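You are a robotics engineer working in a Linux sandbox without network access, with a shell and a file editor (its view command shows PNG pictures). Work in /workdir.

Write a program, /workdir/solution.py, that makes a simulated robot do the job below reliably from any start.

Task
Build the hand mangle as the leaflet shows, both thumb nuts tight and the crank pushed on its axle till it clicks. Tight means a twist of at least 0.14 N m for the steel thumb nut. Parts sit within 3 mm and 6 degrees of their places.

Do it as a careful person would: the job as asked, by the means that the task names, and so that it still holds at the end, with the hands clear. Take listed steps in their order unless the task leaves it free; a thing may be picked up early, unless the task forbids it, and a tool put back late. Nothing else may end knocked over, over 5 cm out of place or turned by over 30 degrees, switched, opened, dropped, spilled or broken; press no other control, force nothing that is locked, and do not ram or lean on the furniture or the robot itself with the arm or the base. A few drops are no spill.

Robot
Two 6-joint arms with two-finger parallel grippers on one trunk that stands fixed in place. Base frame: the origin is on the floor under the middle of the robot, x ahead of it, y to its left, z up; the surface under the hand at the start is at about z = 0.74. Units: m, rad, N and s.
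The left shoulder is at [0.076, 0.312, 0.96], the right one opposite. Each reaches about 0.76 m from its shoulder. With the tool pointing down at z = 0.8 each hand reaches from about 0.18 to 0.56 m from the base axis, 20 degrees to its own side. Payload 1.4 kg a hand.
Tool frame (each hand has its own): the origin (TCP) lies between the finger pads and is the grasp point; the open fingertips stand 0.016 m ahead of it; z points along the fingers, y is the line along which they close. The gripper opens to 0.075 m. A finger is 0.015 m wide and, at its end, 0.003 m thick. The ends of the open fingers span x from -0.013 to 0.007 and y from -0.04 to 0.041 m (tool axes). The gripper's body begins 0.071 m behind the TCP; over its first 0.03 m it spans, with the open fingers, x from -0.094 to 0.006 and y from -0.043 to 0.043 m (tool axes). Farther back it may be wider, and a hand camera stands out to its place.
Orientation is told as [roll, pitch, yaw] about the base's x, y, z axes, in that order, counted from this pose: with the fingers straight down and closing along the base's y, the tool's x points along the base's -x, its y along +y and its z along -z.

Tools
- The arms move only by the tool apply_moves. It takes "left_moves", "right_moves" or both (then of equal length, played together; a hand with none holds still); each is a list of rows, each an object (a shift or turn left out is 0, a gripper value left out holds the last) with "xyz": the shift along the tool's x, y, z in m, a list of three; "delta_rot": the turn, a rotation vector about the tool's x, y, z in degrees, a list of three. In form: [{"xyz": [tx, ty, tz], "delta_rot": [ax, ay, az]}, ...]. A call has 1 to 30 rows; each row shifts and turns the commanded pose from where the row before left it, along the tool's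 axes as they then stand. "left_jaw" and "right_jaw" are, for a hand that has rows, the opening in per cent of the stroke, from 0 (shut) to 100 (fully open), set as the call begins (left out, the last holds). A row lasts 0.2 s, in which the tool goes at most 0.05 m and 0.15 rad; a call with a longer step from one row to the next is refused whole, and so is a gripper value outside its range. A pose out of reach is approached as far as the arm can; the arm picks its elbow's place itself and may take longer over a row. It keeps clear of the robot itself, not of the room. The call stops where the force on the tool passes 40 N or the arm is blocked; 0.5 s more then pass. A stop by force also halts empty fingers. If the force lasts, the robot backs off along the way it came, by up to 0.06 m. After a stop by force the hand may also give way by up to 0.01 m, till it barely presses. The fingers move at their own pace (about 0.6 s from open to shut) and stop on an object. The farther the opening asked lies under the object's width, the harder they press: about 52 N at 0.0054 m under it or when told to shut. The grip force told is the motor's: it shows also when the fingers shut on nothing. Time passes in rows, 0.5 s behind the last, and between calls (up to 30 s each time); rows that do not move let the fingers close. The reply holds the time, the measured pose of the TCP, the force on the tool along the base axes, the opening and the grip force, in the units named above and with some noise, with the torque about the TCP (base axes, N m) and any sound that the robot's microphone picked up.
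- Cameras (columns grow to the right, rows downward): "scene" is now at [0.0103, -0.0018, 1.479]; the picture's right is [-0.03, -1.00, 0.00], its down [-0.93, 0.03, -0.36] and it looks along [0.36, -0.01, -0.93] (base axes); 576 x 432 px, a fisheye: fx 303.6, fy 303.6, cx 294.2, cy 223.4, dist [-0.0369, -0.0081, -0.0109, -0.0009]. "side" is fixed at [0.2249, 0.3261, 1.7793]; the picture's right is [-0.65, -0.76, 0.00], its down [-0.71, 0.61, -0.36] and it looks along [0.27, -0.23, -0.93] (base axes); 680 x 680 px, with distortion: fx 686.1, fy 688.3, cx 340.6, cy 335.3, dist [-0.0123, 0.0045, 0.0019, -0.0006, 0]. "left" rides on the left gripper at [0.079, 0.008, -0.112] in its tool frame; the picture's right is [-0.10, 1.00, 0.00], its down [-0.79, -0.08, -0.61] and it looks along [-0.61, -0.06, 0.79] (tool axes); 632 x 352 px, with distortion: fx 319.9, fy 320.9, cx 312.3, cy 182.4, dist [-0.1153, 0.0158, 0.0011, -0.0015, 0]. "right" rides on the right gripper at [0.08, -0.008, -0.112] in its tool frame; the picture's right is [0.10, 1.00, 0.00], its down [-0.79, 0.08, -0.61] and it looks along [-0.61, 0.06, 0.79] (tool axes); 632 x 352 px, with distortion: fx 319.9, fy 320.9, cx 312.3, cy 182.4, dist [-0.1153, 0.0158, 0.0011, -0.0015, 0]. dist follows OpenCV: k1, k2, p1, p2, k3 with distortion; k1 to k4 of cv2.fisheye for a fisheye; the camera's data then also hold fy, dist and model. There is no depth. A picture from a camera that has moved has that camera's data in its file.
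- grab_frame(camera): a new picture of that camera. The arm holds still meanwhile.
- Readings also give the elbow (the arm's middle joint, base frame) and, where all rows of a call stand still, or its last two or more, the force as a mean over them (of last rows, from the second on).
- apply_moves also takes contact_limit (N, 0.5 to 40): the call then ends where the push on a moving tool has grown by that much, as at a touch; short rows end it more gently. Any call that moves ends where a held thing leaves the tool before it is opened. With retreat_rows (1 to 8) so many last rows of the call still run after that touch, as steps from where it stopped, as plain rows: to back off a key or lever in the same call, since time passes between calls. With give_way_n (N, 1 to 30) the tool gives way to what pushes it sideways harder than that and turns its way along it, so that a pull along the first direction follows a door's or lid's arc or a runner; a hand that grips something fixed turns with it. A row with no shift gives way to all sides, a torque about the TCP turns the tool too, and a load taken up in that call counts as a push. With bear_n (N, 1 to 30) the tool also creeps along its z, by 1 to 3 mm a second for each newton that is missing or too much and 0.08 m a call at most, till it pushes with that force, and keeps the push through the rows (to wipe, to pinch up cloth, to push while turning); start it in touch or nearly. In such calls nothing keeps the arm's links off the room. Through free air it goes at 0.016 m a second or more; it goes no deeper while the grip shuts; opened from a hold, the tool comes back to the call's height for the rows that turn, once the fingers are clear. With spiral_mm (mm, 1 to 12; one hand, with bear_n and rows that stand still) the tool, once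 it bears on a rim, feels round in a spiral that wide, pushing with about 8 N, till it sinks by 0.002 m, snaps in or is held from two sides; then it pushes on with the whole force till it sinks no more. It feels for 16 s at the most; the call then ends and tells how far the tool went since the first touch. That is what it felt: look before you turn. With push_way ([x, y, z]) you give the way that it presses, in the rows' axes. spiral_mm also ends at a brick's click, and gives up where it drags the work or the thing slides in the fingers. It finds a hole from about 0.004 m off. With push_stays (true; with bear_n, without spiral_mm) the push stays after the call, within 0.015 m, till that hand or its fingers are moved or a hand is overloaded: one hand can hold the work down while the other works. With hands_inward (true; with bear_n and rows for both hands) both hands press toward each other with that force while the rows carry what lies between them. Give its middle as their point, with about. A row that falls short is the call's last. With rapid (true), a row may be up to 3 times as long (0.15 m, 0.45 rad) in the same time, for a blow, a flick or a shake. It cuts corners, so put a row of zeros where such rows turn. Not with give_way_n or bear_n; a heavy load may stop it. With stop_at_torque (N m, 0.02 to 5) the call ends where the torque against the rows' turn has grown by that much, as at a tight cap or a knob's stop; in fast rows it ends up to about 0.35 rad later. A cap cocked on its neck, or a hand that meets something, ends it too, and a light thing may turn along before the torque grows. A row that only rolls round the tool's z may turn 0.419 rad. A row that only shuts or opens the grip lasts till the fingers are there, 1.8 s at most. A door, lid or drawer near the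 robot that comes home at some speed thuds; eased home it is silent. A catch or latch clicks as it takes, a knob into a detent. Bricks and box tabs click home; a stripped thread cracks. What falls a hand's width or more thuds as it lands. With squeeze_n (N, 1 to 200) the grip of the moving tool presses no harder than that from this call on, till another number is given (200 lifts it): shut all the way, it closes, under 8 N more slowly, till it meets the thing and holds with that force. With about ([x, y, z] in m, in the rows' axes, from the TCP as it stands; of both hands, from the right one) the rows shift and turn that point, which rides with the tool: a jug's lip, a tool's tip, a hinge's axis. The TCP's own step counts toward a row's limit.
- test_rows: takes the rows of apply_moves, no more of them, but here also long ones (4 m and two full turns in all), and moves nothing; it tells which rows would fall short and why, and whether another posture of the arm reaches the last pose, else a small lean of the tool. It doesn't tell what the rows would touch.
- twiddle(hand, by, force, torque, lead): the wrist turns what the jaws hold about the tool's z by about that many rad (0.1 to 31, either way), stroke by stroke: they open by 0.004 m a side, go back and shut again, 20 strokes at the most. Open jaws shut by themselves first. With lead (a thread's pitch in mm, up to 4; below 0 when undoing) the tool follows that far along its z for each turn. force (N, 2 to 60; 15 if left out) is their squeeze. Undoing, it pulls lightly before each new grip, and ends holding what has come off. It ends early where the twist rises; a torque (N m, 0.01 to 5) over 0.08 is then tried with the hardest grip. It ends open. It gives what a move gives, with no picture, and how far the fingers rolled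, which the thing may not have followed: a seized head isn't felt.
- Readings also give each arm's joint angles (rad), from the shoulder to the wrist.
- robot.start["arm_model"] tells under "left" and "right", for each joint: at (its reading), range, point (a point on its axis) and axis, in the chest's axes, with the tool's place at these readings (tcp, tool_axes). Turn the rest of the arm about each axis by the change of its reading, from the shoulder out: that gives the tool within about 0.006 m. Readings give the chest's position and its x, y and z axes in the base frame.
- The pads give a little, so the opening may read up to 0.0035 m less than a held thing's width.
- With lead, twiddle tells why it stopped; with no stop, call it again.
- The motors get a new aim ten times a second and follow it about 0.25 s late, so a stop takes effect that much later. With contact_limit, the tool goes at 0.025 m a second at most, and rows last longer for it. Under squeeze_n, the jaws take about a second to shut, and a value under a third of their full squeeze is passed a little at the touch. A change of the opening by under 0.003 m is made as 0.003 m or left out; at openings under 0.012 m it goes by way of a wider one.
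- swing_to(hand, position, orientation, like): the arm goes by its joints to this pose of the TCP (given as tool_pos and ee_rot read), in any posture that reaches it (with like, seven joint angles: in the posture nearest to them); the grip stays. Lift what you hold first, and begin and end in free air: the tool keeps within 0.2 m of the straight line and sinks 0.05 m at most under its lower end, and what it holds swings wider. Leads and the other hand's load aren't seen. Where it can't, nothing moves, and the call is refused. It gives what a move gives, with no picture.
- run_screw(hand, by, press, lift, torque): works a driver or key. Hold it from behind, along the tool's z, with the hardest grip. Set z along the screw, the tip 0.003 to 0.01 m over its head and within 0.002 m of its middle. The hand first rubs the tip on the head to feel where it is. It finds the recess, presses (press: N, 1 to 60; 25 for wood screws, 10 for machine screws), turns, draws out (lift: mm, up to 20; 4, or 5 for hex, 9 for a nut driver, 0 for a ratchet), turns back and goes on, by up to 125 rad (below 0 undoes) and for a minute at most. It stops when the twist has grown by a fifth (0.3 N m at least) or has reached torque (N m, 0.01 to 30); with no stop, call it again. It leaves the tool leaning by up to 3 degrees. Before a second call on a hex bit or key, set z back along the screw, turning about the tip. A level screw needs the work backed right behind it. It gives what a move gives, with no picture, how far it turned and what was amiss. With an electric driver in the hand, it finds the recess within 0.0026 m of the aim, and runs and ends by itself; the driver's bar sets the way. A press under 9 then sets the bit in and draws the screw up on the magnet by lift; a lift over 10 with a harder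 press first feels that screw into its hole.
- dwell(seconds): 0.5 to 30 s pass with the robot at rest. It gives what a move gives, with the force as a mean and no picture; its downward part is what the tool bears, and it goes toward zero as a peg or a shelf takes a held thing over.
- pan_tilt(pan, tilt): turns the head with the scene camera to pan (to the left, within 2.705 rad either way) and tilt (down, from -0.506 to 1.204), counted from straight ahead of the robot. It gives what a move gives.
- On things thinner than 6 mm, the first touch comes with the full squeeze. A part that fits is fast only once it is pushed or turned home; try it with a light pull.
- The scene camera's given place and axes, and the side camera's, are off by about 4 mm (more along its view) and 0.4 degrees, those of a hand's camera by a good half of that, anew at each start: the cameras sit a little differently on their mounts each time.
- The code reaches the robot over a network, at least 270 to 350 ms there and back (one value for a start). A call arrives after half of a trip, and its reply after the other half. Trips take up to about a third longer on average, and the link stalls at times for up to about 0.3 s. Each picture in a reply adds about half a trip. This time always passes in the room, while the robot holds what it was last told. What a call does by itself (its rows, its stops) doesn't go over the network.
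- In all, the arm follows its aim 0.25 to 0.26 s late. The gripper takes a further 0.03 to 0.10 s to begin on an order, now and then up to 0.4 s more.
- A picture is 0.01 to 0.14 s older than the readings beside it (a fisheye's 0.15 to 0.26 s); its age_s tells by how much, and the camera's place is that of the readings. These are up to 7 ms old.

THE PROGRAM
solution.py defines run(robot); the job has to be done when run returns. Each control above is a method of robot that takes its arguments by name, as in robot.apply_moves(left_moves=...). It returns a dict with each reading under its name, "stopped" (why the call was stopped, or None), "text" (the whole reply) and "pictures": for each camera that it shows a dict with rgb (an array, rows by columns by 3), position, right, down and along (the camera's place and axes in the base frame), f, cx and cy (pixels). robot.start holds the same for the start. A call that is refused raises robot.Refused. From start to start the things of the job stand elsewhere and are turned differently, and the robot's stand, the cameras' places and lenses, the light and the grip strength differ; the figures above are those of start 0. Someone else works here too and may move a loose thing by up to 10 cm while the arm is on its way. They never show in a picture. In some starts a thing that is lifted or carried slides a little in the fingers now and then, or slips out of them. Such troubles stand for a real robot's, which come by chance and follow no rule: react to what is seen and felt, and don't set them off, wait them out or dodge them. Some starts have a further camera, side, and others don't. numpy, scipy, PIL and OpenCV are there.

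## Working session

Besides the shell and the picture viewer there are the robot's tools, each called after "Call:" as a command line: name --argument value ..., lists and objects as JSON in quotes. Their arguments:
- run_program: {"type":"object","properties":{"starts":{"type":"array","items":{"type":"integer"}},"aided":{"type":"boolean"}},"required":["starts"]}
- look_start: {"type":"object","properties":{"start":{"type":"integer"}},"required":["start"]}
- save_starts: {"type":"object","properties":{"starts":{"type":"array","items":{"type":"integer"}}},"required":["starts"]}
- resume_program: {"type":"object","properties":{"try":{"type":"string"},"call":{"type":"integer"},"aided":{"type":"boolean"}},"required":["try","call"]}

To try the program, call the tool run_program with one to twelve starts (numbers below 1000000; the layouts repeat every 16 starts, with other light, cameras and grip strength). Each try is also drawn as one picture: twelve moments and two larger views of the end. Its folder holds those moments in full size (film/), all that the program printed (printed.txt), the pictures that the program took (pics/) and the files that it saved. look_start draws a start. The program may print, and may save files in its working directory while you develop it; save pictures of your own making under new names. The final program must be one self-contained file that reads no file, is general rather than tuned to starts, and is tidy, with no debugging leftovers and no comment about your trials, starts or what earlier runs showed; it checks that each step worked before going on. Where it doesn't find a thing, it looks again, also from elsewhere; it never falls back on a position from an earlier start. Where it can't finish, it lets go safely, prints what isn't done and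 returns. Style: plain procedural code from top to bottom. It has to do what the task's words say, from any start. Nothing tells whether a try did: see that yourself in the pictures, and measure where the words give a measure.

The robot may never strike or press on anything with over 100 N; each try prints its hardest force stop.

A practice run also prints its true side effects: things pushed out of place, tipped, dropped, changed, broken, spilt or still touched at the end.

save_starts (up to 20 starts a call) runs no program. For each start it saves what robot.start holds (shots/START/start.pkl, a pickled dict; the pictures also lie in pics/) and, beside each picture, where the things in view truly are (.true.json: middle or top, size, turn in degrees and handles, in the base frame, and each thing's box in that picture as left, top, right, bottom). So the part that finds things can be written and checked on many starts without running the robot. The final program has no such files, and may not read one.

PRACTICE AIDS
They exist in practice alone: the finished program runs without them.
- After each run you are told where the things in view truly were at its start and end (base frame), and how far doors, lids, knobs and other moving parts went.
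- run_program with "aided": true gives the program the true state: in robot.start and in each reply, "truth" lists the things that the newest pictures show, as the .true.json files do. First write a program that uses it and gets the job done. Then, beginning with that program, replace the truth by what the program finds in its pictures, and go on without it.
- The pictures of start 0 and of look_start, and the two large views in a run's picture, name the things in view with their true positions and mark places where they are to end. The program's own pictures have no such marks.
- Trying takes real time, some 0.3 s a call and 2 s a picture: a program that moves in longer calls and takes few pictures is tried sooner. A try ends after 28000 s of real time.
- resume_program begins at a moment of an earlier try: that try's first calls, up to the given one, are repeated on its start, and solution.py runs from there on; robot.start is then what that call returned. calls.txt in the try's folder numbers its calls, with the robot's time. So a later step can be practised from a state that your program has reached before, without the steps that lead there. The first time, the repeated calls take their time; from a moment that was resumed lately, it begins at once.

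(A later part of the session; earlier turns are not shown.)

```bash
cd /workdir && cat src/c_belief.py src/e_moving.py
```

```text
# ---------------------------------------------------------------- what is known: one Kalman filter
# Its state holds where the robot stands, how each arm and camera differs from its readings, and where each
# thing lies. A thing's pose is given on the board or, while it is held, in the tool.

KINDS = dict(base='base', pan='pan', frame_1='frame', frame_2='frame', lower_bearing_1='lower_bearing',
             lower_bearing_2='lower_bearing', lower_roller='lower_roller', upper_roller='upper_roller',
             upper_bearing_1='upper_bearing', upper_bearing_2='upper_bearing', buffer_1='buffer', buffer_2='buffer',
             bar='bar', nut_1='nut', nut_2='nut', apron='apron', crank='crank')
SKIN = {kind: skin(SHAPES[kind]['pieces'], max(5, SHAPES[kind]['radius'] / MM / 10)) for kind in set(KINDS.values())}
ARM_TERMS = dict(zero=([0] * 6, [15, 25, 25, 45, 45, 45]), flex=([0, -12, -5, -35, -80, 0], [1, 15, 15, 30, 60, 40]),
                 play=([-2, -1, 0, 0, -1, -.5], [1.5] * 6), mount=([0] * 6, [9, 5, 5, 6, 12, 2]),
                 eye=([0] * 6, [3, 3, 3, 4, 4, 4]), drift=([0] * 6, [.8, .8, .8, 2.5, 2.5, 2.5]))
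SLOT = {key: np.arange(6) + 6 * i for i, key in
        enumerate(['stand', 'head', *itertools.product(SIDE, ARM_TERMS), *KINDS])}
SAG = np.array([2, 2, -4, 12, 1, 8]) * 1e-3
DRAG = np.array([7, 20, 13, 10, 10, 10]) * 1e-3
STIFFNESS = np.array([80, 80, 80, 13, 10, 10])
WEIGHT_AT = np.array([-40, 0, -100]) * MM
world = {}
things = {}
arms = {}
album = []


def begin(start):
    """Sets up the filter from the first readings."""
    n = 6 * len(SLOT)
    world.update(X=np.zeros(n), P=np.eye(n) * 1e-6, stand=at(-550, 0, -751), home=None, last={})
    things.clear()
    album.clear()
    for hand in SIDE:
        tool = read_tool(start, hand)
        q = inverse(hand, tool)[0]
        arms[hand] = dict(q=q, aim=q, seen_at=q, opening=start[hand + '_opening'], lag=np.array([SAG + DRAG, SAG - DRAG]),
                          sighted=False, adrift=False, busy=False, eye=inv(tool) @ read_camera(start['pictures'][hand]))
        for term, (mean, spread) in ARM_TERMS.items():
            forget((hand, term), np.array(spread) * 1e-3)
            world['X'][SLOT[hand, term]] = np.array(mean) * 1e-3


def read_tool(reply, hand):
    return pose(Rotation.from_euler('xyz', reply[hand + '_ee_rot']).as_matrix(), reply[hand + '_tool_pos']) @ DOWN


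def read_camera(picture):
    u, _, v = np.linalg.svd(np.array([picture['right'], picture['down'], picture['along']], float).T)
    return pose(u @ v, picture['position'])


def spread(mm, mrad):
    return np.r_[np.ones(3) * mm, np.ones(3) * mrad] * 1e-3


def forget(key, sigma):
    i = SLOT[key]
    world['X'][i] = world['P'][i] = world['P'][:, i] = 0
    world['P'][i, i] = np.square(sigma)


def loosen(key, sigma):
    world['P'][SLOT[key], SLOT[key]] += np.square(sigma)


def own_doubt(kind, T, sigma):
    """The covariance of a shape's twist, from the spread of its middle along the axes that T is given in."""
    A = adjoint(pose(T[:3, :3].T, SHAPES[kind]['mid']))
    return A @ np.diag(np.square(sigma)) @ A.T


def put(name, T, sigma, hand=None, seat=None):
    """Takes a thing to be at T; sigma is along the axes of the board, or of the hand that holds it.
    A thing that is built in also has its seat."""
    things[name] = dict(T=T, hand=hand, seat=seat)
    if not hand:
        world['last'][name] = T
    forget(name, sigma)
    world['P'][np.ix_(SLOT[name], SLOT[name])] = own_doubt(KINDS[name], T, sigma)


def stand(X=None):
    """The robot's base frame on the board."""
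    return twist((world['X'] if X is None else X)[..., SLOT['stand']]) @ world['stand']


def table():
    """The place where the board was found, seen from where it is now."""
    return at() if world['home'] is None else stand() @ inv(world['home'])


def arm_frame(hand, X):
    shoulder = at(60, 300 * SIDE[hand], 960)
    return stand(X) @ shoulder @ twist(X[..., SLOT[hand, 'mount']]) @ inv(shoulder)


def joint_error(hand, q, lag, X):
    lever = jacobian(hand, q, WEIGHT_AT)[..., 2, :]
    return X[..., SLOT[hand, 'zero']] + X[..., SLOT[hand, 'flex']] * lever + X[..., SLOT[hand, 'play']] * np.tanh(lag / .003)


def tool(hand, q=None, X=None):
    """Where the tool truly is when the joints read q."""
    X, arm = world['X'] if X is None else X, arms[hand]
    q = arm['q'] if q is None else q
    true = q + joint_error(hand, q, arm['aim'] - arm['q'], X)
    return arm_frame(hand, X) @ forward(hand, true) @ twist(X[..., SLOT[hand, 'drift']])


def joints(hand, T, exact=True):
    """The joint readings that bring the tool to T, and the room left to the joints' limits."""
    X, arm = world['X'], arms[hand]
    true, room = inverse(hand, inv(arm_frame(hand, X)) @ T @ inv(twist(X[SLOT[hand, 'drift']])))
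    q = true - joint_error(hand, arm['q'], arm['aim'] - arm['q'], X)
    if exact:
        q = true - joint_error(hand, q, arm['aim'] - arm['q'], X)
    return q, np.minimum(np.minimum(q - Q_LOW, Q_HIGH - q).min(-1), room + .05)


def own_pose(name, X=None):
    return things[name]['T'] @ twist((world['X'] if X is None else X)[SLOT[name]])


def where(name):
    hand = things[name]['hand']
    return tool(hand) @ own_pose(name) if hand else own_pose(name)


def held(hand):
    return next((name for name, thing in things.items() if thing['hand'] == hand), None)


def lost():
    """Where the things were last that are missing now; they may still be there."""
    return {name: T for name, T in world['last'].items() if name not in things}


def built_in():
    return [name for name, thing in things.items() if thing['seat'] is not None]


def jolt(mm):
    """Allows for a shift of the base in its jig, with all that is built on it."""
    A = np.zeros((len(world['X']), 6))
    for name in {'base', *built_in()} & things.keys():
        A[SLOT[name]] = adjoint(inv(own_pose(name))) * np.array([1, 1, 0, 0, 0, 7]) * mm * MM
    world['P'] += A @ A.T


def shape_of(name):
    return SHAPES[KINDS[name]]


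def middle(name):
    return move(where(name), shape_of(name)['mid'])


# ---------------------------------------------------------------- keeping clear

def balls(points, radius):
    points = np.reshape(points, (-1, 3))
    return np.c_[points, np.full(len(points), radius * MM)]


BODY_BALLS = np.vstack([
    balls(grid(np.linspace(-84, -3, 6), np.linspace(-35, 35, 6), [-77]) * MM, 12),
    balls(grid([-72, -44, -16], [-22, 0, 22], [-98]) * MM, 24), balls(grid([-44], [0], [-125]) * MM, 38),
    balls(grid([-44], [0], [-165, -220]) * MM, 54), balls(grid(np.arange(0, 70, 16), [0], [-122]) * MM, 17),
    balls(grid([82], [0], [-120]) * MM, 25)])
FINGER_BALLS = {s: np.vstack([balls(skin(FINGERS[s]['pieces'][:1], 4.5), 0), balls(skin(FINGERS[s]['pieces'][1:], 11), 1)])
                for s in BOTH}


def finger_balls(opening):
    return np.vstack([FINGER_BALLS[s] + [0, s * opening / 2, 0, 0] for s in BOTH])


def hand_balls(opening):
    return np.vstack([BODY_BALLS, finger_balls(opening)])


def laden_balls(hand):
    name, B = held(hand), hand_balls(arms[hand]['opening'])
    return np.vstack([B, balls(move(own_pose(name), SKIN[KINDS[name]]), 0)]) if name else B


def obstacles():
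    posed = dict(room=(ROOM, table()), trunk=(TRUNK, stand()), board=(SHAPES['board'], at()))
    posed.update({name: (shape_of(name), own_pose(name)) for name, thing in things.items() if not thing['hand']})
    if len(things) < len(KINDS):
        posed.update({name: (shape_of(name), T) for name, T in lost().items()}, unknown=(UNKNOWN, at()))
    return list(posed.values())


def clearance(T, B, posed, far=.03):
    """For each pose T: the gap between the balls B, carried by it, and the posed shapes (at most far)."""
    if np.size(T) / 16 * len(B) > 3e5:
        halves = np.array_split(np.reshape(T, (-1, 4, 4)), 2)
        return np.concatenate([clearance(half, B, posed, far) for half in halves]).reshape(np.shape(T)[:-2])
    P = np.ascontiguousarray(move(np.reshape(T, (-1, 4, 4)), B[:, :3]).reshape(-1, 3).T, np.float32)
    radius = np.tile(B[:, 3], len(P.T) // len(B)).astype(np.float32)
    gap = np.full(len(radius), far)

    def near(i, V):
        low, high = V.min(0) - far, V.max(0) + far
        for k in (2, 1, 0):
            i = i[np.abs(P[k, i] - (low[k] + high[k]) / 2) < (high[k] - low[k]) / 2 + radius[i]]
        return i

    everywhere = np.arange(len(radius))
    for body, M in posed:
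        some = near(everywhere, move(M, body['V']))
        for c in body['pieces'] if len(some) else ():
            i = near(some, move(M, c['V']))
            gap[i] = np.minimum(gap[i], outside([c], move(inv(M), P[:, i].T)) - radius[i])
    return gap.reshape(np.shape(T)[:-2] + (len(B),)).min(-1)


# ---------------------------------------------------------------- moving the arms
# The joints are soft and have friction, so each trails its command by a lag that depends on the way it last moved.

WIND_UP = np.array([8, 20, 20, 14, 10, 10]) * 1e-3
WEIGHTS = dict(frame=1.7, lower_roller=3.3, upper_roller=3.4, bar=1.)


class Stopped(Exception):
    """A move ended early."""


def note(reply):
    for hand, arm in arms.items():
        arm.update(q=inverse(hand, read_tool(reply, hand))[0], opening=reply[hand + '_opening'])
    return reply


def strides(hand, path):
    T = forward(hand, path)
    return untwist(inv(T[:-1]) @ T[1:])


def lengths(steps, shift_per_row, turn_per_row):
    return np.maximum(np.linalg.norm(steps[:, :3], axis=1) / shift_per_row, np.linalg.norm(steps[:, 3:], axis=1) / turn_per_row)


def between(path, s):
    return np.array([np.interp(s, np.arange(len(path)), column) for column in np.transpose(path)]).T


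def play(robot, aims, **options):
    """Commands joint angles, a row at a time; aims holds a path for each hand that moves."""
    paths = {hand: np.vstack([arms[hand]['aim'], np.clip(path, Q_LOW + .005, Q_HIGH - .005)]) for hand, path in aims.items()}
    cuts = np.max([lengths(strides(hand, path), .045, .14) for hand, path in paths.items()], axis=0).astype(int) + 1
    s = np.r_[0, np.cumsum(np.repeat(1 / cuts, cuts))]
    for first in range(0, len(s) - 1, 30):
        rows = {}
        for hand, path in paths.items():
            part = between(path, s[first:first + 31])
            rows[hand + '_moves'] = [dict(xyz=x[:3].tolist(), delta_rot=(x[3:] / DEG).tolist()) for x in strides(hand, part)]
            arms[hand]['aim'] = part[-1]
        reply = note(robot.apply_moves(**rows, **options))
        if reply['stopped']:
            for hand in aims:
                lose_aim(hand)
            raise Stopped(reply['stopped'])
    return reply


def relax(hand):
    """The command under which the arm stays where it is without pressing on anything."""
    return arms[hand]['q'] - arms[hand]['lag'].mean(0)


def burden(hand, q):
    """What to add to the command for the arm to bear the thing that it holds."""
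    name = held(hand)
    if not name:
        return 0
    return jacobian(hand, q, move(own_pose(name), shape_of(name)['mid']))[..., 2, :] * WEIGHTS.get(KINDS[name], .4) / STIFFNESS


def lose_aim(hand):
    arms[hand].update(aim=relax(hand) + burden(hand, arms[hand]['q']), adrift=True)


def regain_aim(robot, hand):
    """After a call that moved the command by itself, sets it anew. The hand has to be in free air."""
    arm = arms[hand]
    if arm['adrift']:
        T = forward(hand, arm['aim'])
        note(robot.swing_to(hand=hand, position=T[:3, 3].tolist(), like=np.insert(arm['aim'], 2, 0).tolist(),
                            orientation=Rotation.from_matrix((T @ DOWN)[:3, :3]).as_euler('xyz').tolist()))
        arm['adrift'] = False


def paced(hand, corners, speed=.03):
    """Rows along straight lines in the joints, with a gentle start and end; speed is in m a row."""
    dense = between(corners, np.linspace(0, len(corners) - 1, 20 * len(corners) - 19))
    s = np.r_[0, np.cumsum(lengths(strides(hand, dense), speed, speed * 4.2) + 1e-9)]
    count = int(s[-1]) + 2
    pace = np.cumsum(np.minimum(np.minimum(np.arange(count), np.arange(count)[::-1]) + 1, 2))
    return between(dense, np.interp(pace / pace[-1] * s[-1], s, np.arange(len(dense))))


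def ahead_of(hand, path):
    """The commands under which the readings follow the path; also each joint's last way and how far it went so."""
    arm = arms[hand]
    way = (arm['aim'] > relax(hand) + burden(hand, arm['q'])).astype(int)
    turned_at, extreme, aims = arm['q'].copy(), arm['q'].copy(), []
    for q in path:
        onward = (q - extreme) * (2 * way - 1)
        turning = onward < -1e-3
        way = np.where(turning, 1 - way, way)
        turned_at, extreme = np.where(turning, extreme, turned_at), np.where(turning | (onward > 0), q, extreme)
        aims.append(q - arm['lag'][way, np.arange(6)])
    return np.array(aims) + burden(hand, path), way, np.abs(extreme - turned_at)


def glide(robot, hand, path, free=True, **options):
    """Leads the readings along the path. From a move in free air it learns the joints' lag."""
    arm = arms[hand]
    if (np.minimum(path - Q_LOW, Q_HIGH - path) < -.04).any():
        raise Stopped('out of reach')
    aims, way, run = ahead_of(hand, path)
    play(robot, {hand: np.vstack([aims, aims[-1]])}, **options)
    if free:
        if np.abs(arm['q'] - path[-1]).max() > .08:
            lose_aim(hand)
            raise Stopped('off course')
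        j = np.flatnonzero(run > .7 * WIND_UP)
        usual = np.array([SAG + DRAG, SAG - DRAG])[way[j], j]
        arm['lag'][way[j], j] = np.clip((arm['q'] - arm['aim'] + burden(hand, arm['q']))[j], usual - .02, usual + .02)


def line(hand, start, end, step):
    """The joints' rows for a straight move of the tool."""
    x = untwist(inv(start) @ end)
    count = int(lengths(x[None], step, step * 6)[0]) + 1
    return joints(hand, start @ twist(np.outer(np.arange(1, count + 1) / count, x)))[0]


def run_up(hand, T, way, run):
    """A path that ends with a straight run to T along the way, and in which every joint arrives with its known lag."""
    start = shift(-way * run) @ T
    first, second, last = joints(hand, np.array([shift(-way * .009) @ start, start, T]))[0]
    sense = np.where(last - second > -1e-3, 1, -1)
    wound = second - sense * np.maximum(sense * (second - first), WIND_UP - np.abs(last - second))
    return np.vstack([paced(hand, [arms[hand]['q'], wound], .012), between([wound, second], [.33, .67, 1]),
                      line(hand, start, T, max(.003, run / 6))])


def raised(q, angle):
    """The arm lifted at the shoulder, the tool still pointing about the same way."""
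    return np.clip(q + np.multiply.outer(angle, [0, -1, 0, 1, 0, 0]), Q_LOW + .05, Q_HIGH - .05)


def route(hand, goal):
    """Corners of the cheapest clear way in the joints from here to the goal."""
    q, lifts = arms[hand]['q'], np.array([0, .08, .17, .28, .42, .6])
    ways = [np.array([q, raised(q, a), raised(goal, b), goal]) for a, b in grid(lifts, lifts) if abs(a - b) < .45]
    s = np.r_[.5, np.linspace(1, 2, 5 + int(np.abs(goal - q).max() * 14)), 2.5]
    T = tool(hand, np.array([between(way, np.r_[0, s, 3]) for way in ways]))
    B = laden_balls(hand)
    gaps = clearance(T, np.vstack([B[:len(BODY_BALLS)], B[len(BODY_BALLS)::2]]), obstacles())
    steps = np.linalg.norm(np.diff(T[..., :3, 3], axis=1), axis=2) + .1 * np.linalg.norm(np.diff(T[..., :3, 0], axis=1), axis=2)
    tight = np.maximum(.028 - (gaps[:, 1:] + gaps[:, :-1]) / 2, 0) / .01
    worse = np.maximum(np.minimum(gaps[:, [0, -1]].min(1), .01) - gaps.min(1), 0) / .01
    return ways[np.argmin((steps * (1 + 2 * tight ** 2)).sum(1) + worse)]


def park_pose(hand):
    return inverse(hand, at(300, 520 * SIDE[hand], 1010) @ turn(EZ, .6 * SIDE[hand]) @ turn(EY, -.3) @ DOWN)[0]


def travel(robot, hand, goal, **options):
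    """Takes a hand to the joint angles goal, the other one having made way."""
    other = OTHER[hand]
    if np.abs(arms[other]['q'] - park_pose(other)).max() > .2 and not arms[other]['busy']:
        regain_aim(robot, other)
        glide(robot, other, paced(other, route(other, park_pose(other))))
    regain_aim(robot, hand)
    glide(robot, hand, paced(hand, route(hand, goal)), **options)


def jaw(hand, opening):
    return {hand + '_jaw': float(np.clip(opening / .075, 0, 1) * 100)}


def set_jaws(robot, hand, opening, rows=2, **options):
    return play(robot, {hand: [arms[hand]['aim']] * rows}, **jaw(hand, opening), **options)


def straight(robot, hand, T, step=.012, **options):
    glide(robot, hand, line(hand, tool(hand), T, step), False, **options)


def miss(hand, T, point=(0, 0, 0)):
    """How far a point of the tool is from where it would be at the tool pose T."""
    return move(tool(hand), point) - move(T, point)


def arrive(robot, hand, T):
    """Comes to T along the fingers, and does so again while the readings show the fingertips beside it."""
    for _ in range(3):
        glide(robot, hand, run_up(hand, T, T[:3, 2], .02))
        if np.linalg.norm(np.cross(miss(hand, T, .01 * EZ), T[:3, 2])) < .0015:
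            break


def pressing(hand, force, point=(0, 0, 0)):
    """What to add to the command for a point of the tool to press with a force (board's axes) where it is."""
    return jacobian(hand, arms[hand]['q'], point)[:3].T @ (force @ stand()[:3, :3]) / STIFFNESS


def pushing(hand, T, force, point=(0, 0, 0), step=.005):
    """The commands for a straight move to T at whose end a point of the tool presses with a force."""
    aims = ahead_of(hand, line(hand, tool(hand), T, step))[0]
    aims = aims[np.minimum(np.arange(max(len(aims), 4) + 1), len(aims) - 1)] + pressing(hand, force, point)
    return aims + np.outer([.75, .5, .25] + [0] * (len(aims) - 3), arms[hand]['aim'] - aims[0])


# ---------------------------------------------------------------- looking from somewhere

def view_pose(hand, target, distance, bearing, elevation):
    """Tool poses whose camera has the target in the part of the picture that the fingers leave free."""
    sight = turn(EZ, bearing) @ turn(EY, elevation) @ pose(np.array([[0, 0, 1], [1, 0, 0], [0, 1, 0]]))
    return shift(target) @ sight @ shift(np.multiply.outer(-distance, EZ)) @ turn(EX, -15 * DEG) @ inv(arms[hand]['eye'])


def view(robot, target, distance=.25, hands=tuple(SIDE), askew=0):
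    """Looks at a point from a good place; askew (rad) asks for a view more from one side."""
    best = []
    for hand in hands:
        toward = target - move(stand(), [.06, .3 * SIDE[hand], .96])
        d, aside, elevation = grid(distance * np.array([.85, 1, 1.2]), np.arange(-60, 61, 20) * DEG, np.arange(30, 71, 10) * DEG).T
        T = view_pose(hand, target, d, np.arctan2(toward[1], toward[0]) + aside, elevation)
        q, room = joints(hand, T, False)
        eyes = (T @ arms[hand]['eye'])[:, :3, 3]
        rays = target + unit(eyes - target)[:, None] * np.arange(.05, .2, .01)[:, None]
        score = (np.minimum(room, .15) * 30 + clearance(T, laden_balls(hand), obstacles()) * 300 +
                 clearance(shift(rays), balls(np.zeros(3), 0), obstacles(), .012).min(1) * 80 -
                 (aside - askew) ** 2 - 3 * (elevation - 55 * DEG) ** 2 - 8 * (d / distance - 1) ** 2 -
                 2 * np.linalg.norm(toward[:2]) - .1 * np.abs(q - arms[hand]['q']).sum(1))
        best.append((score.max(), hand, q[score.argmax()]))
    score, hand, q = max(best, key=lambda option: option[0])
    travel(robot, hand, q, **({} if held(hand) else jaw(hand, 0 if arms[hand]['sighted'] else .075)))
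    return look(robot, hand)
```

```bash
cd /workdir && cat src/f_planning.py src/g_start.py
```

```text
# ---------------------------------------------------------------- where the parts go, and how to hold them

def pair(kind, z, x=0, flip=0):
    return [(kind, at(x, STUD_Y, z)), (kind, at(-x, -STUD_Y, z) @ turn(EZ, flip))]


# The leaflet's steps, in their order.
SEATS = [('pan', at(z=BASE_TOP)), *pair('frame', BASE_TOP, flip=np.pi), *pair('lower_bearing', 44),
         ('lower_roller', at(z=64.5)), ('upper_roller', at(z=98.5)), *pair('upper_bearing', 100.4), *pair('buffer', 119),
         ('bar', at(z=135)), *pair('nut', 149, STUD_X), ('apron', at(SOCKET_X, 0, BASE_TOP)), ('crank', at(0, -117, 98.5))]
# How far before its seat a part first meets its guides, and how far before it the fingers may let go (mm).
ENTRY = dict(pan=6, frame=136, lower_bearing=72, lower_roller=57.5, upper_roller=23.5, upper_bearing=15.6, buffer=9,
             bar=23, nut=9, apron=14, crank=21)
LET_GO = dict(lower_bearing=(0, 10, 22, 36), upper_bearing=(0, 4, 7), crank=(8,))
SYMMETRY = dict(dict.fromkeys(('pan', 'lower_bearing', 'upper_bearing', 'bar', 'apron'), turns(EZ, 2)),
                frame=turns(EZ, 1), crank=turns(EZ, 1), nut=turns(EZ, 24), upper_roller=turns(EY, 36),
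                lower_roller=products(turns(EZ, 2), turns(EY, 36)),
                buffer=products(turns(EZ, 24), about(8 * MM * EZ, turns(EX, 2))))
# A pinch: its point, the line that the fingers close along, the width there, and how much less it is liked.
BEARING_PINCHES = ([((x, 0, z), EY, 26, (z - 9) / 30 + abs(x) / 40) for x in (-5, 0, 5) for z in (9, 12, 15, 18)] +
                   [((0, y, z), EX, 26, .2 + (z - 9) / 30) for y in (-10, 10) for z in (9, 12, 15)])
ROLLER_PINCHES = [((0, y, 0), EX, 34, abs(y) / 120) for y in range(-60, 61, 20)]
PINCHES = dict(
    pan=[((0, y, z), EX, 55.6, abs(y) / 200 + z / 100) for y in range(-60, 61, 20) for z in (12, 16)] +
        [((0, y, 15), EY, 1.6, .8) for y in (-80, 80)] +
        [((x, y, 15), EX, 1.6, .15 + abs(y) / 100) for x in (-27, 27) for y in range(-60, 61, 20)],
    frame=[((0, 0, z), EX, 56, .1) for z in (60, 80)] + [((x, 0, z), EY, 15.6, 0) for x in (-18, 18) for z in (55, 70, 82)],
    lower_bearing=BEARING_PINCHES, upper_bearing=BEARING_PINCHES, lower_roller=ROLLER_PINCHES, upper_roller=ROLLER_PINCHES,
    buffer=[((0, 0, z), EY, 20.2, (z - 8) / 20) for z in (8, 10, 12)] + [((0, 0, 8), EZ, 16, .2)],
    bar=[((0, y, z), EX, 54, abs(y) / 150) for y in range(-60, 61, 20) for z in (7, 10)],
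    nut=[((0, 0, z), EY, 24, (z - 11) / 30) for z in (11, 13)] + [((0, 0, 8.5), EZ, 17, .3)],
    apron=[((0, y, 51.6), turn(EY, a * DEG)[:3, 0], 39.6, abs(y) / 200 + abs(a) / 100)
           for y in range(-60, 61, 20) for a in (-28, -20, -12, 0, 12, 20, 28)] + [((0, y, 25), EX, 12, .3) for y in (-42, 42)],
    crank=[((0, -15, z), EY, 6.7, .1) for z in (-25, -35)] + [((0, -10.5, 0), EY, 21, .3)] +
          [((0, y, -60), EZ, 24, .1) for y in (-32, -45)] + [((0, -10, 0), EX, 24, 0), ((0, -15, -35), EX, 23.2, 0)],
    board=[((-125, y, z), EY, 42.6, z / 20) for y in ROLLER_JIGS for z in (8.5, 9.5, 10.5, 11.5)] +
          [((x, APRON_JIG, z), EY, 26.8, z / 20) for x in (-27, -15) for z in (8.5, 10, 11.5)])
PINCH_AT, OPEN_WIDER, RELEASE_WIDER = 10 * MM, 14 * MM, 7 * MM
HANDLE_ROOM = box((-95, 30), (APRON_JIG - 32, APRON_JIG + 32), (0, 60), 'brown')
grasp_lists = {}


def grasps(kind):
    """The tool poses in a shape's frame at which the fingers fit round it, with widths and dislikes."""
    if kind not in grasp_lists:
        rows = []
        for point, axis, width, dislike in PINCHES[kind]:
            ways = products(bend(EY, axis), turns(EY, 36), turns(EZ, 2))
            G = at(*point) @ ways @ shift(-PINCH_AT * EZ)
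            fits = np.min([clearance(G @ shift(-back * EZ), hand_balls(min(width * MM + OPEN_WIDER, .075)),
                                     [(SHAPES[kind], at())], .005) for back in (0, .015)], axis=0) > .002
            fits &= clearance(G, finger_balls(width * MM + .002), [(SHAPES[kind], at())], .005) > -.0005
            rows += [(g, width * MM, dislike) for g in G[fits]]
        grasp_lists[kind] = [np.array(column) for column in zip(*rows)]
    return grasp_lists[kind]


def way_in(kind):
    return EY if kind == 'crank' else -EZ


def seat_poses(kind, seat):
    return seat @ (turns(EY, 24) if kind == 'crank' else SYMMETRY[kind])


def ease(hand, T, openings, posed, later=None):
    """Rates runs of tool poses T[run, step]: 1 for ample reach and room, below 0 where it can't be done.
    With later, the board is thought of as moved by that pose."""
    room = joints(hand, T if later is None else later @ T, False)[1].min(1)
    score = np.minimum(room - .03, 0) - 1
    for step in range(T.shape[1]):
        live = (room > .03) & (score > 0 if step else True)
        for opening in np.unique(openings[live, step]):
            i = np.flatnonzero(live & (openings[:, step] == opening))
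            gap = clearance(T[i, step], BODY_BALLS, posed, .01) / .01
            gap[gap > 0] = np.minimum(gap[gap > 0], clearance(T[i[gap > 0], step], finger_balls(opening), posed, .004) / .004)
            score[i] = np.minimum(score[i], gap) if step else np.minimum(gap, (room[i] - .03) / .12)
    return score


def pick_ease(hand, T, width, posed, later=None):
    """Rates taking hold at the tool poses T: coming in along the fingers, and lifting."""
    runs = np.stack([T, T @ at(z=-25), at(z=25) @ T], 1)
    return ease(hand, runs, np.minimum(width[:, None] + [OPEN_WIDER, OPEN_WIDER, 0], .075), posed, later)


def seat_ease(hand, kind, T, width, posed, later=None):
    """Rates the tool poses T at a part's seat, and tells how far before the seat to let go."""
    scores, drops, way = [], np.array(LET_GO.get(kind, [0])) * MM, way_in(kind)
    for drop in drops:
        end, entry = shift(-way * drop) @ T, shift(-way * (ENTRY[kind] + 14) * MM) @ T
        runs = np.stack([end, end @ at(z=-25), shift(-way * (ENTRY[kind] * MM + drop) / 2) @ T, entry], 1)
        score = ease(hand, runs, width[:, None] + [RELEASE_WIDER, RELEASE_WIDER, 0, 0], posed, later)
        scores.append(np.where(score > 0, score * (1 - drop / .05), score))
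    return np.max(scores, axis=0), drops[np.argmax(scores, axis=0)]


def surroundings(but, later=None, built=0):
    """The obstacles but some; with built, as they will be when so many steps are done."""
    back = at() if later is None else inv(later)
    posed = [(ROOM, back @ table()), (TRUNK, back @ stand())] + [(SHAPES['board'], at())] * ('board' not in but)
    done = [kind for kind, seat in SEATS[:built]]
    posed += [(shape_of(name), own_pose(name)) for name, thing in things.items() if name not in but and not thing['hand']
              and (thing['seat'] is not None or KINDS[name] not in done or KINDS[name] == KINDS[but[0]])]
    return posed + [(SHAPES[kind], own_pose('base') @ seat) for kind, seat in SEATS[len(built_in()):built]]


def pick_table(hand, name, later=None):
    """For each grasp: its rating where the thing lies now, and the best of its like tool poses."""
    G, width, dislike = grasps(KINDS[name])
    T = (own_pose(name) @ SYMMETRY[KINDS[name]])[None] @ G[:, None]
    score = np.full(T.shape[:2], -1.)
    down = T[..., 2, 2] < -.2
    score[down] = pick_ease(hand, T[down], np.broadcast_to(width[:, None], down.shape)[down], surroundings([name], later), later)
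    best = (score - .2 * strain(hand, T, later)).argmax(1)
    return score[np.arange(len(G)), best], T[np.arange(len(G)), best]


def strain(hand, T, later=None):
    """How far the wrist is from its middle, and the tool from pointing down."""
    q = joints(hand, T if later is None else later @ T, False)[0]
    return .15 * q[..., 5] ** 2 + .3 * (q[..., 4] - np.pi / 2) ** 2 + 1 + T[..., 2, 2]


def seat_table(hand, name, step, later=None):
    """For each grasp: its rating at the step's seat, the best of its like tool poses, and the gap to let go at."""
    kind, seat = SEATS[step]
    G, width, dislike = grasps(kind)
    T = seat_poses(kind, own_pose('base') @ seat)[None] @ G[:, None]
    score, drop = np.full(T.shape[:2], -1.), np.zeros(T.shape[:2])
    down = T[..., 2, 2] < (-.995 if kind == 'nut' else -.2)
    score[down], drop[down] = seat_ease(hand, kind, T[down], np.broadcast_to(width[:, None], down.shape)[down],
                                        surroundings([name], later, step), later)
    best = np.arange(len(G)), (score - .2 * strain(hand, T, later)).argmax(1)
    return score[best], T[best], drop[best]


def together(*scores):
    low = np.min(scores, axis=0)
    return np.where(low > 0, np.sqrt(np.abs(low)) + .3 * np.mean(scores, axis=0), low - 5)


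def direct_plan(name, step, later=None):
    """The best way to take a thing from where it lies straight to the step's seat."""
    G, width, dislike = grasps(KINDS[name])
    plans = []
    for hand in SIDE:
        taking, take = pick_table(hand, name, later)
        setting, goal, drop = seat_table(hand, name, step, later)
        score = together(taking, setting) - .5 * dislike - .1 * strain(hand, goal, later) - .05 * strain(hand, take, later)
        j = score.argmax()
        plans.append(dict(score=score[j], hand=hand, take=inv(own_pose(name)) @ take[j], width=width[j],
                          goal=goal[j], grasp=G[j], drop=drop[j]))
    return max(plans, key=lambda plan: plan['score'])


def grounded(kind, T):
    return shift(-move(T, SHAPES[kind]['V'])[..., 2].min(-1)[..., None] * EZ) @ T


def rests(kind):
    """The poses in which a shape stands firmly on a flat top, the usual one first."""
    T = grounded(kind, np.array([turn(EY, np.pi / 2)] * (kind == 'crank') + [*turns(EY, 4), *turn(EX, [np.pi / 2, -np.pi / 2])]))
    P = move(T, SKIN[kind])
    aside = np.where(P[..., 2:] < .0016, (P - P.mean(1, keepdims=True)) @ turns(EZ, 12)[:, :3, 0].T, -1).max(1).min(1)
    return T[(aside > .14 * P[..., 2].mean(1)) | (np.arange(len(T)) == 0)]


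def flat_ease(T, width):
    """Rates tool poses by the hand's room over a flat top at height 0."""
    def room(B):
        return (T[..., 2, :3] @ B[:, :3].T + T[..., 2, 3:] - B[:, 3]).min(-1)
    fingers = room(finger_balls(0)) - np.abs(T[..., 2, 1]) * (width + OPEN_WIDER) / 2
    return np.minimum(np.minimum(room(BODY_BALLS) / .01, fingers / .004), 1)


def reach_ease(hand, T, later=None):
    room = joints(hand, T if later is None else later @ T, False)[1]
    return np.minimum((room - .06) / .15, 1)


def free_places(name, rest):
    """Poses on the board in which a thing would lie well clear of the others."""
    kind = KINDS[name]
    centred = shift(-move(rest, SHAPES[kind]['mid']) * [1, 1, 0])
    T = products(shift(grid(np.arange(-200, 61, 32), np.arange(-330, 320, 32), [0]) * MM), turns(EZ, 12), centred)
    points = move(rest, SKIN[kind][::len(SKIN[kind]) // 50 + 1])
    P = move(T, points) / MM
    T = T[((P[..., 0] > BOARD_X[0] + 20) & (P[..., 0] < BOARD_X[1] - 5) & (P[..., 1] > BOARD_Y[0] + 10) & (P[..., 1] < BOARD_Y[1] - 10)).all(1)]
    others = [(dict(SHAPES['board'], pieces=SHAPES['board']['pieces'][1:] + [HANDLE_ROOM]), at())] + surroundings([name])[3:]
    gap = clearance(T, balls(points, 0), others, .025)
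    return T[gap > .01], gap[gap > .01] / .025


def staging_plan(name, step, later=None):
    """The best way to lay a thing down anew so that it can go to its seat from there, or be set upright."""
    kind = KINDS[name]
    G, width, dislike = grasps(kind)
    tilts = np.array([0, -10, 10, -20, 20] if SHAPES[kind]['radius'] < .03 else [0]) * DEG
    R = rests(kind)
    # put_down[rest, tilt, grasp]: the tool's pose as the thing, tilted about the line of the pinch, touches the top
    put_down = grounded(kind, R[:, None, None] @ G @ turn(EY, tilts)[:, None] @ inv(G)) @ G
    putting = np.minimum(flat_ease(put_down, width), np.where(np.abs(put_down[..., 2, 1]) < .6, 1 - np.abs(tilts)[:, None] * 1.8, -1))
    lying = flat_ease(R[:, None] @ G, width)
    taking, take = zip(*(pick_table(hand, name) for hand in SIDE))
    setting = np.array([seat_table(hand, name, step, later)[0] for hand in SIDE])
    hands, plans = list(SIDE), []
    for r, rest in enumerate(R):
        onward = together(*np.broadcast_arrays(lying[r], [putting[0].max(0)] * 2 if r else setting))
        now = together(*np.broadcast_arrays(np.array(taking), putting[r].max(0))) - .5 * dislike
        if now.max() < -1 or onward.max() < -1:
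            continue
        places, roomy = free_places(name, rest)
        ranked = []
        for liking, poses, moved in ((now, put_down[r, putting[r].argmax(0), np.arange(len(G))], None), (onward - .5 * dislike, rest @ G, later)):
            options = [(h, j) for h in range(2) for j in peaks(liking[h], np.c_[G[:, :3, 1:3].reshape(-1, 6), G[:, :3, 3] * 10], .2, 7) if liking[h, j] > -1]
            T = np.array([places @ poses[j] for h, j in options])
            score = np.array([liking[h, j] + 1.5 * reach_ease(hands[h], t, moved) - .1 * strain(hands[h], t, moved) for (h, j), t in zip(options, T)])
            ranked.append((np.array(options)[score.argmax(0)], T[score.argmax(0), np.arange(len(places))], score.max(0)))
        (first, goal, a), (second, again, b) = ranked
        far = np.linalg.norm(places[:, :3, 3] - middle(name), axis=1)
        total = a + .7 * b + .5 * roomy - .6 * far - 1.8 * (r > 0)
        for i in peaks(total, places[:, :2, [0, 3]].reshape(-1, 4) * [.05, 1, .05, 1], .02, 25):
            (h, j), (k, m) = first[i], second[i]
            here = pick_ease(hands[h], at(z=1) @ goal[i][None], width[[j]], surroundings([name]))[0]
            next_time = pick_ease(hands[k], again[i][None], width[[m]], surroundings([name], later), later)[0]
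            plans.append(dict(score=total[i] + together(here) + .2 * together(next_time), possible=here > 0, hand=hands[h],
                              take=inv(own_pose(name)) @ take[h][j], width=width[j], goal=goal[i], grasp=G[j], rest=places[i] @ rest))
    return max((plan for plan in plans if plan['possible']), key=lambda plan: plan['score'], default=None)


def handle_plan(hand, later, but=()):
    """The best hold on a jig for one hand to move the board by later, with some things thought away."""
    G, width, dislike = grasps('board')
    own = np.flatnonzero((G[:, 1, 3] * SIDE[hand] > 0) & (G[:, 2, 2] < -.2))
    G, width = G[own], width[own]
    runs, openings = np.stack([G, G @ at(z=-25), G], 1), width[:, None] + [OPEN_WIDER, OPEN_WIDER, 0]
    scores = [ease(hand, runs, openings, surroundings([*but, 'board'], moved), moved) for moved in (None, later)]
    # the command has to lead the soft wrist by much, and must still be within the joints' range
    q = joints(hand, np.array([G, later @ G]), False)[0]
    pull = 12 * (unit(move(later, G[0, :3, 3]) - G[0, :3, 3]) + EZ) @ stand()[:3, :3]
    lead = pull @ jacobian(hand, q)[..., :3, :] / STIFFNESS
    spare = np.minimum(np.minimum(q + lead - Q_LOW, Q_HIGH - q - lead).min((0, 2)), 0)
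    j = (together(*scores) - dislike[own] + 3 * spare - np.abs(lead).max((0, 2))).argmax()
    return dict(score=together(*scores)[j], take=G[j], width=width[j])


# ---------------------------------------------------------------- finding the kit

JIG_PLACES = dict(
    frame_1=at(FRAME_JIGS[0], 195) @ turn(EZ, np.pi / 2), frame_2=at(FRAME_JIGS[1], 195) @ turn(EZ, np.pi / 2),
    lower_roller=at(-65, ROLLER_JIGS[0], 17) @ turn(EZ, -np.pi / 2), upper_roller=at(-65, ROLLER_JIGS[1], 17) @ turn(EZ, -np.pi / 2),
    bar=at(*BAR_JIG, 8))


def find_board(robot):
    """Finds the board with the head camera."""
    for tilt in (1.1, .95, 1.2):
        note(robot.pan_tilt(pan=0, tilt=tilt))
        note(robot.dwell(seconds=.5))
        pic = take_picture(robot, 'scene')
        forget('head', spread(4, 8))
        forget('stand', np.array([60, 80, 4, .1, .1, 100]) * 1e-3)
        put('base', at(), spread(.01, .01))
        for name, T in JIG_PLACES.items():
            put(name, T, spread(1, 15) * ON_FLAT)
        if digest(pic, 20000)['match'] > .35:
            return True
    return False



SURVEY = np.array([(-60, 140, 0), (-90, 280, 0), (-215, 280, 0), (-215, 130, 0), (-215, -10, 0), (-70, -130, 0),
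                   (-215, -160, 0), (-215, -330, 0), (-80, -370, 0), (30, -290, 0)]) * MM


def survey(robot):
    """Looks over the whole board, left hand first."""
    for target in SURVEY:
        view(robot, target, .22 if target[0] < -.1 else .26, ['left' if target[1] > -.05 else 'right'])


def find(robot, name):
    """Looks round until a thing is found, beginning where it was last."""
    targets = np.vstack([SURVEY, move(table(), SURVEY[2:] - [.04, 0, 0]), move(table(), [[-.1, .43, 0], [-.1, -.47, 0], [.15, -.4, 0]])])
    if name in world['last']:
        last = move(world['last'][name], shape_of(name)['mid'])
        targets = np.vstack([[last] * 2, targets[np.argsort(np.linalg.norm(targets - last, axis=1))]])
    for count, target in enumerate([*targets, *targets]):
        askew = .6 * (-1) ** (count + count // len(targets))
        vote = discover(name, album)
        if .05 < vote < .7:
            place = middle(name)
            del things[name]
            view(robot, place, .19 + SHAPES[KINDS[name]]['radius'] / 2, askew=askew)
            vote = discover(name, album)
        if vote > (.35 if count < len(targets) else .2):
            return True
        things.pop(name, None)
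        view(robot, target, .24, askew=askew)
    return False


def find_missing(robot):
    """Finds all things whose place is not known, the large ones first. Returns those that it could not find."""
    return [name for name in sorted(KINDS, key=lambda name: -shape_of(name)['radius']) if name not in things and not find(robot, name)]
```

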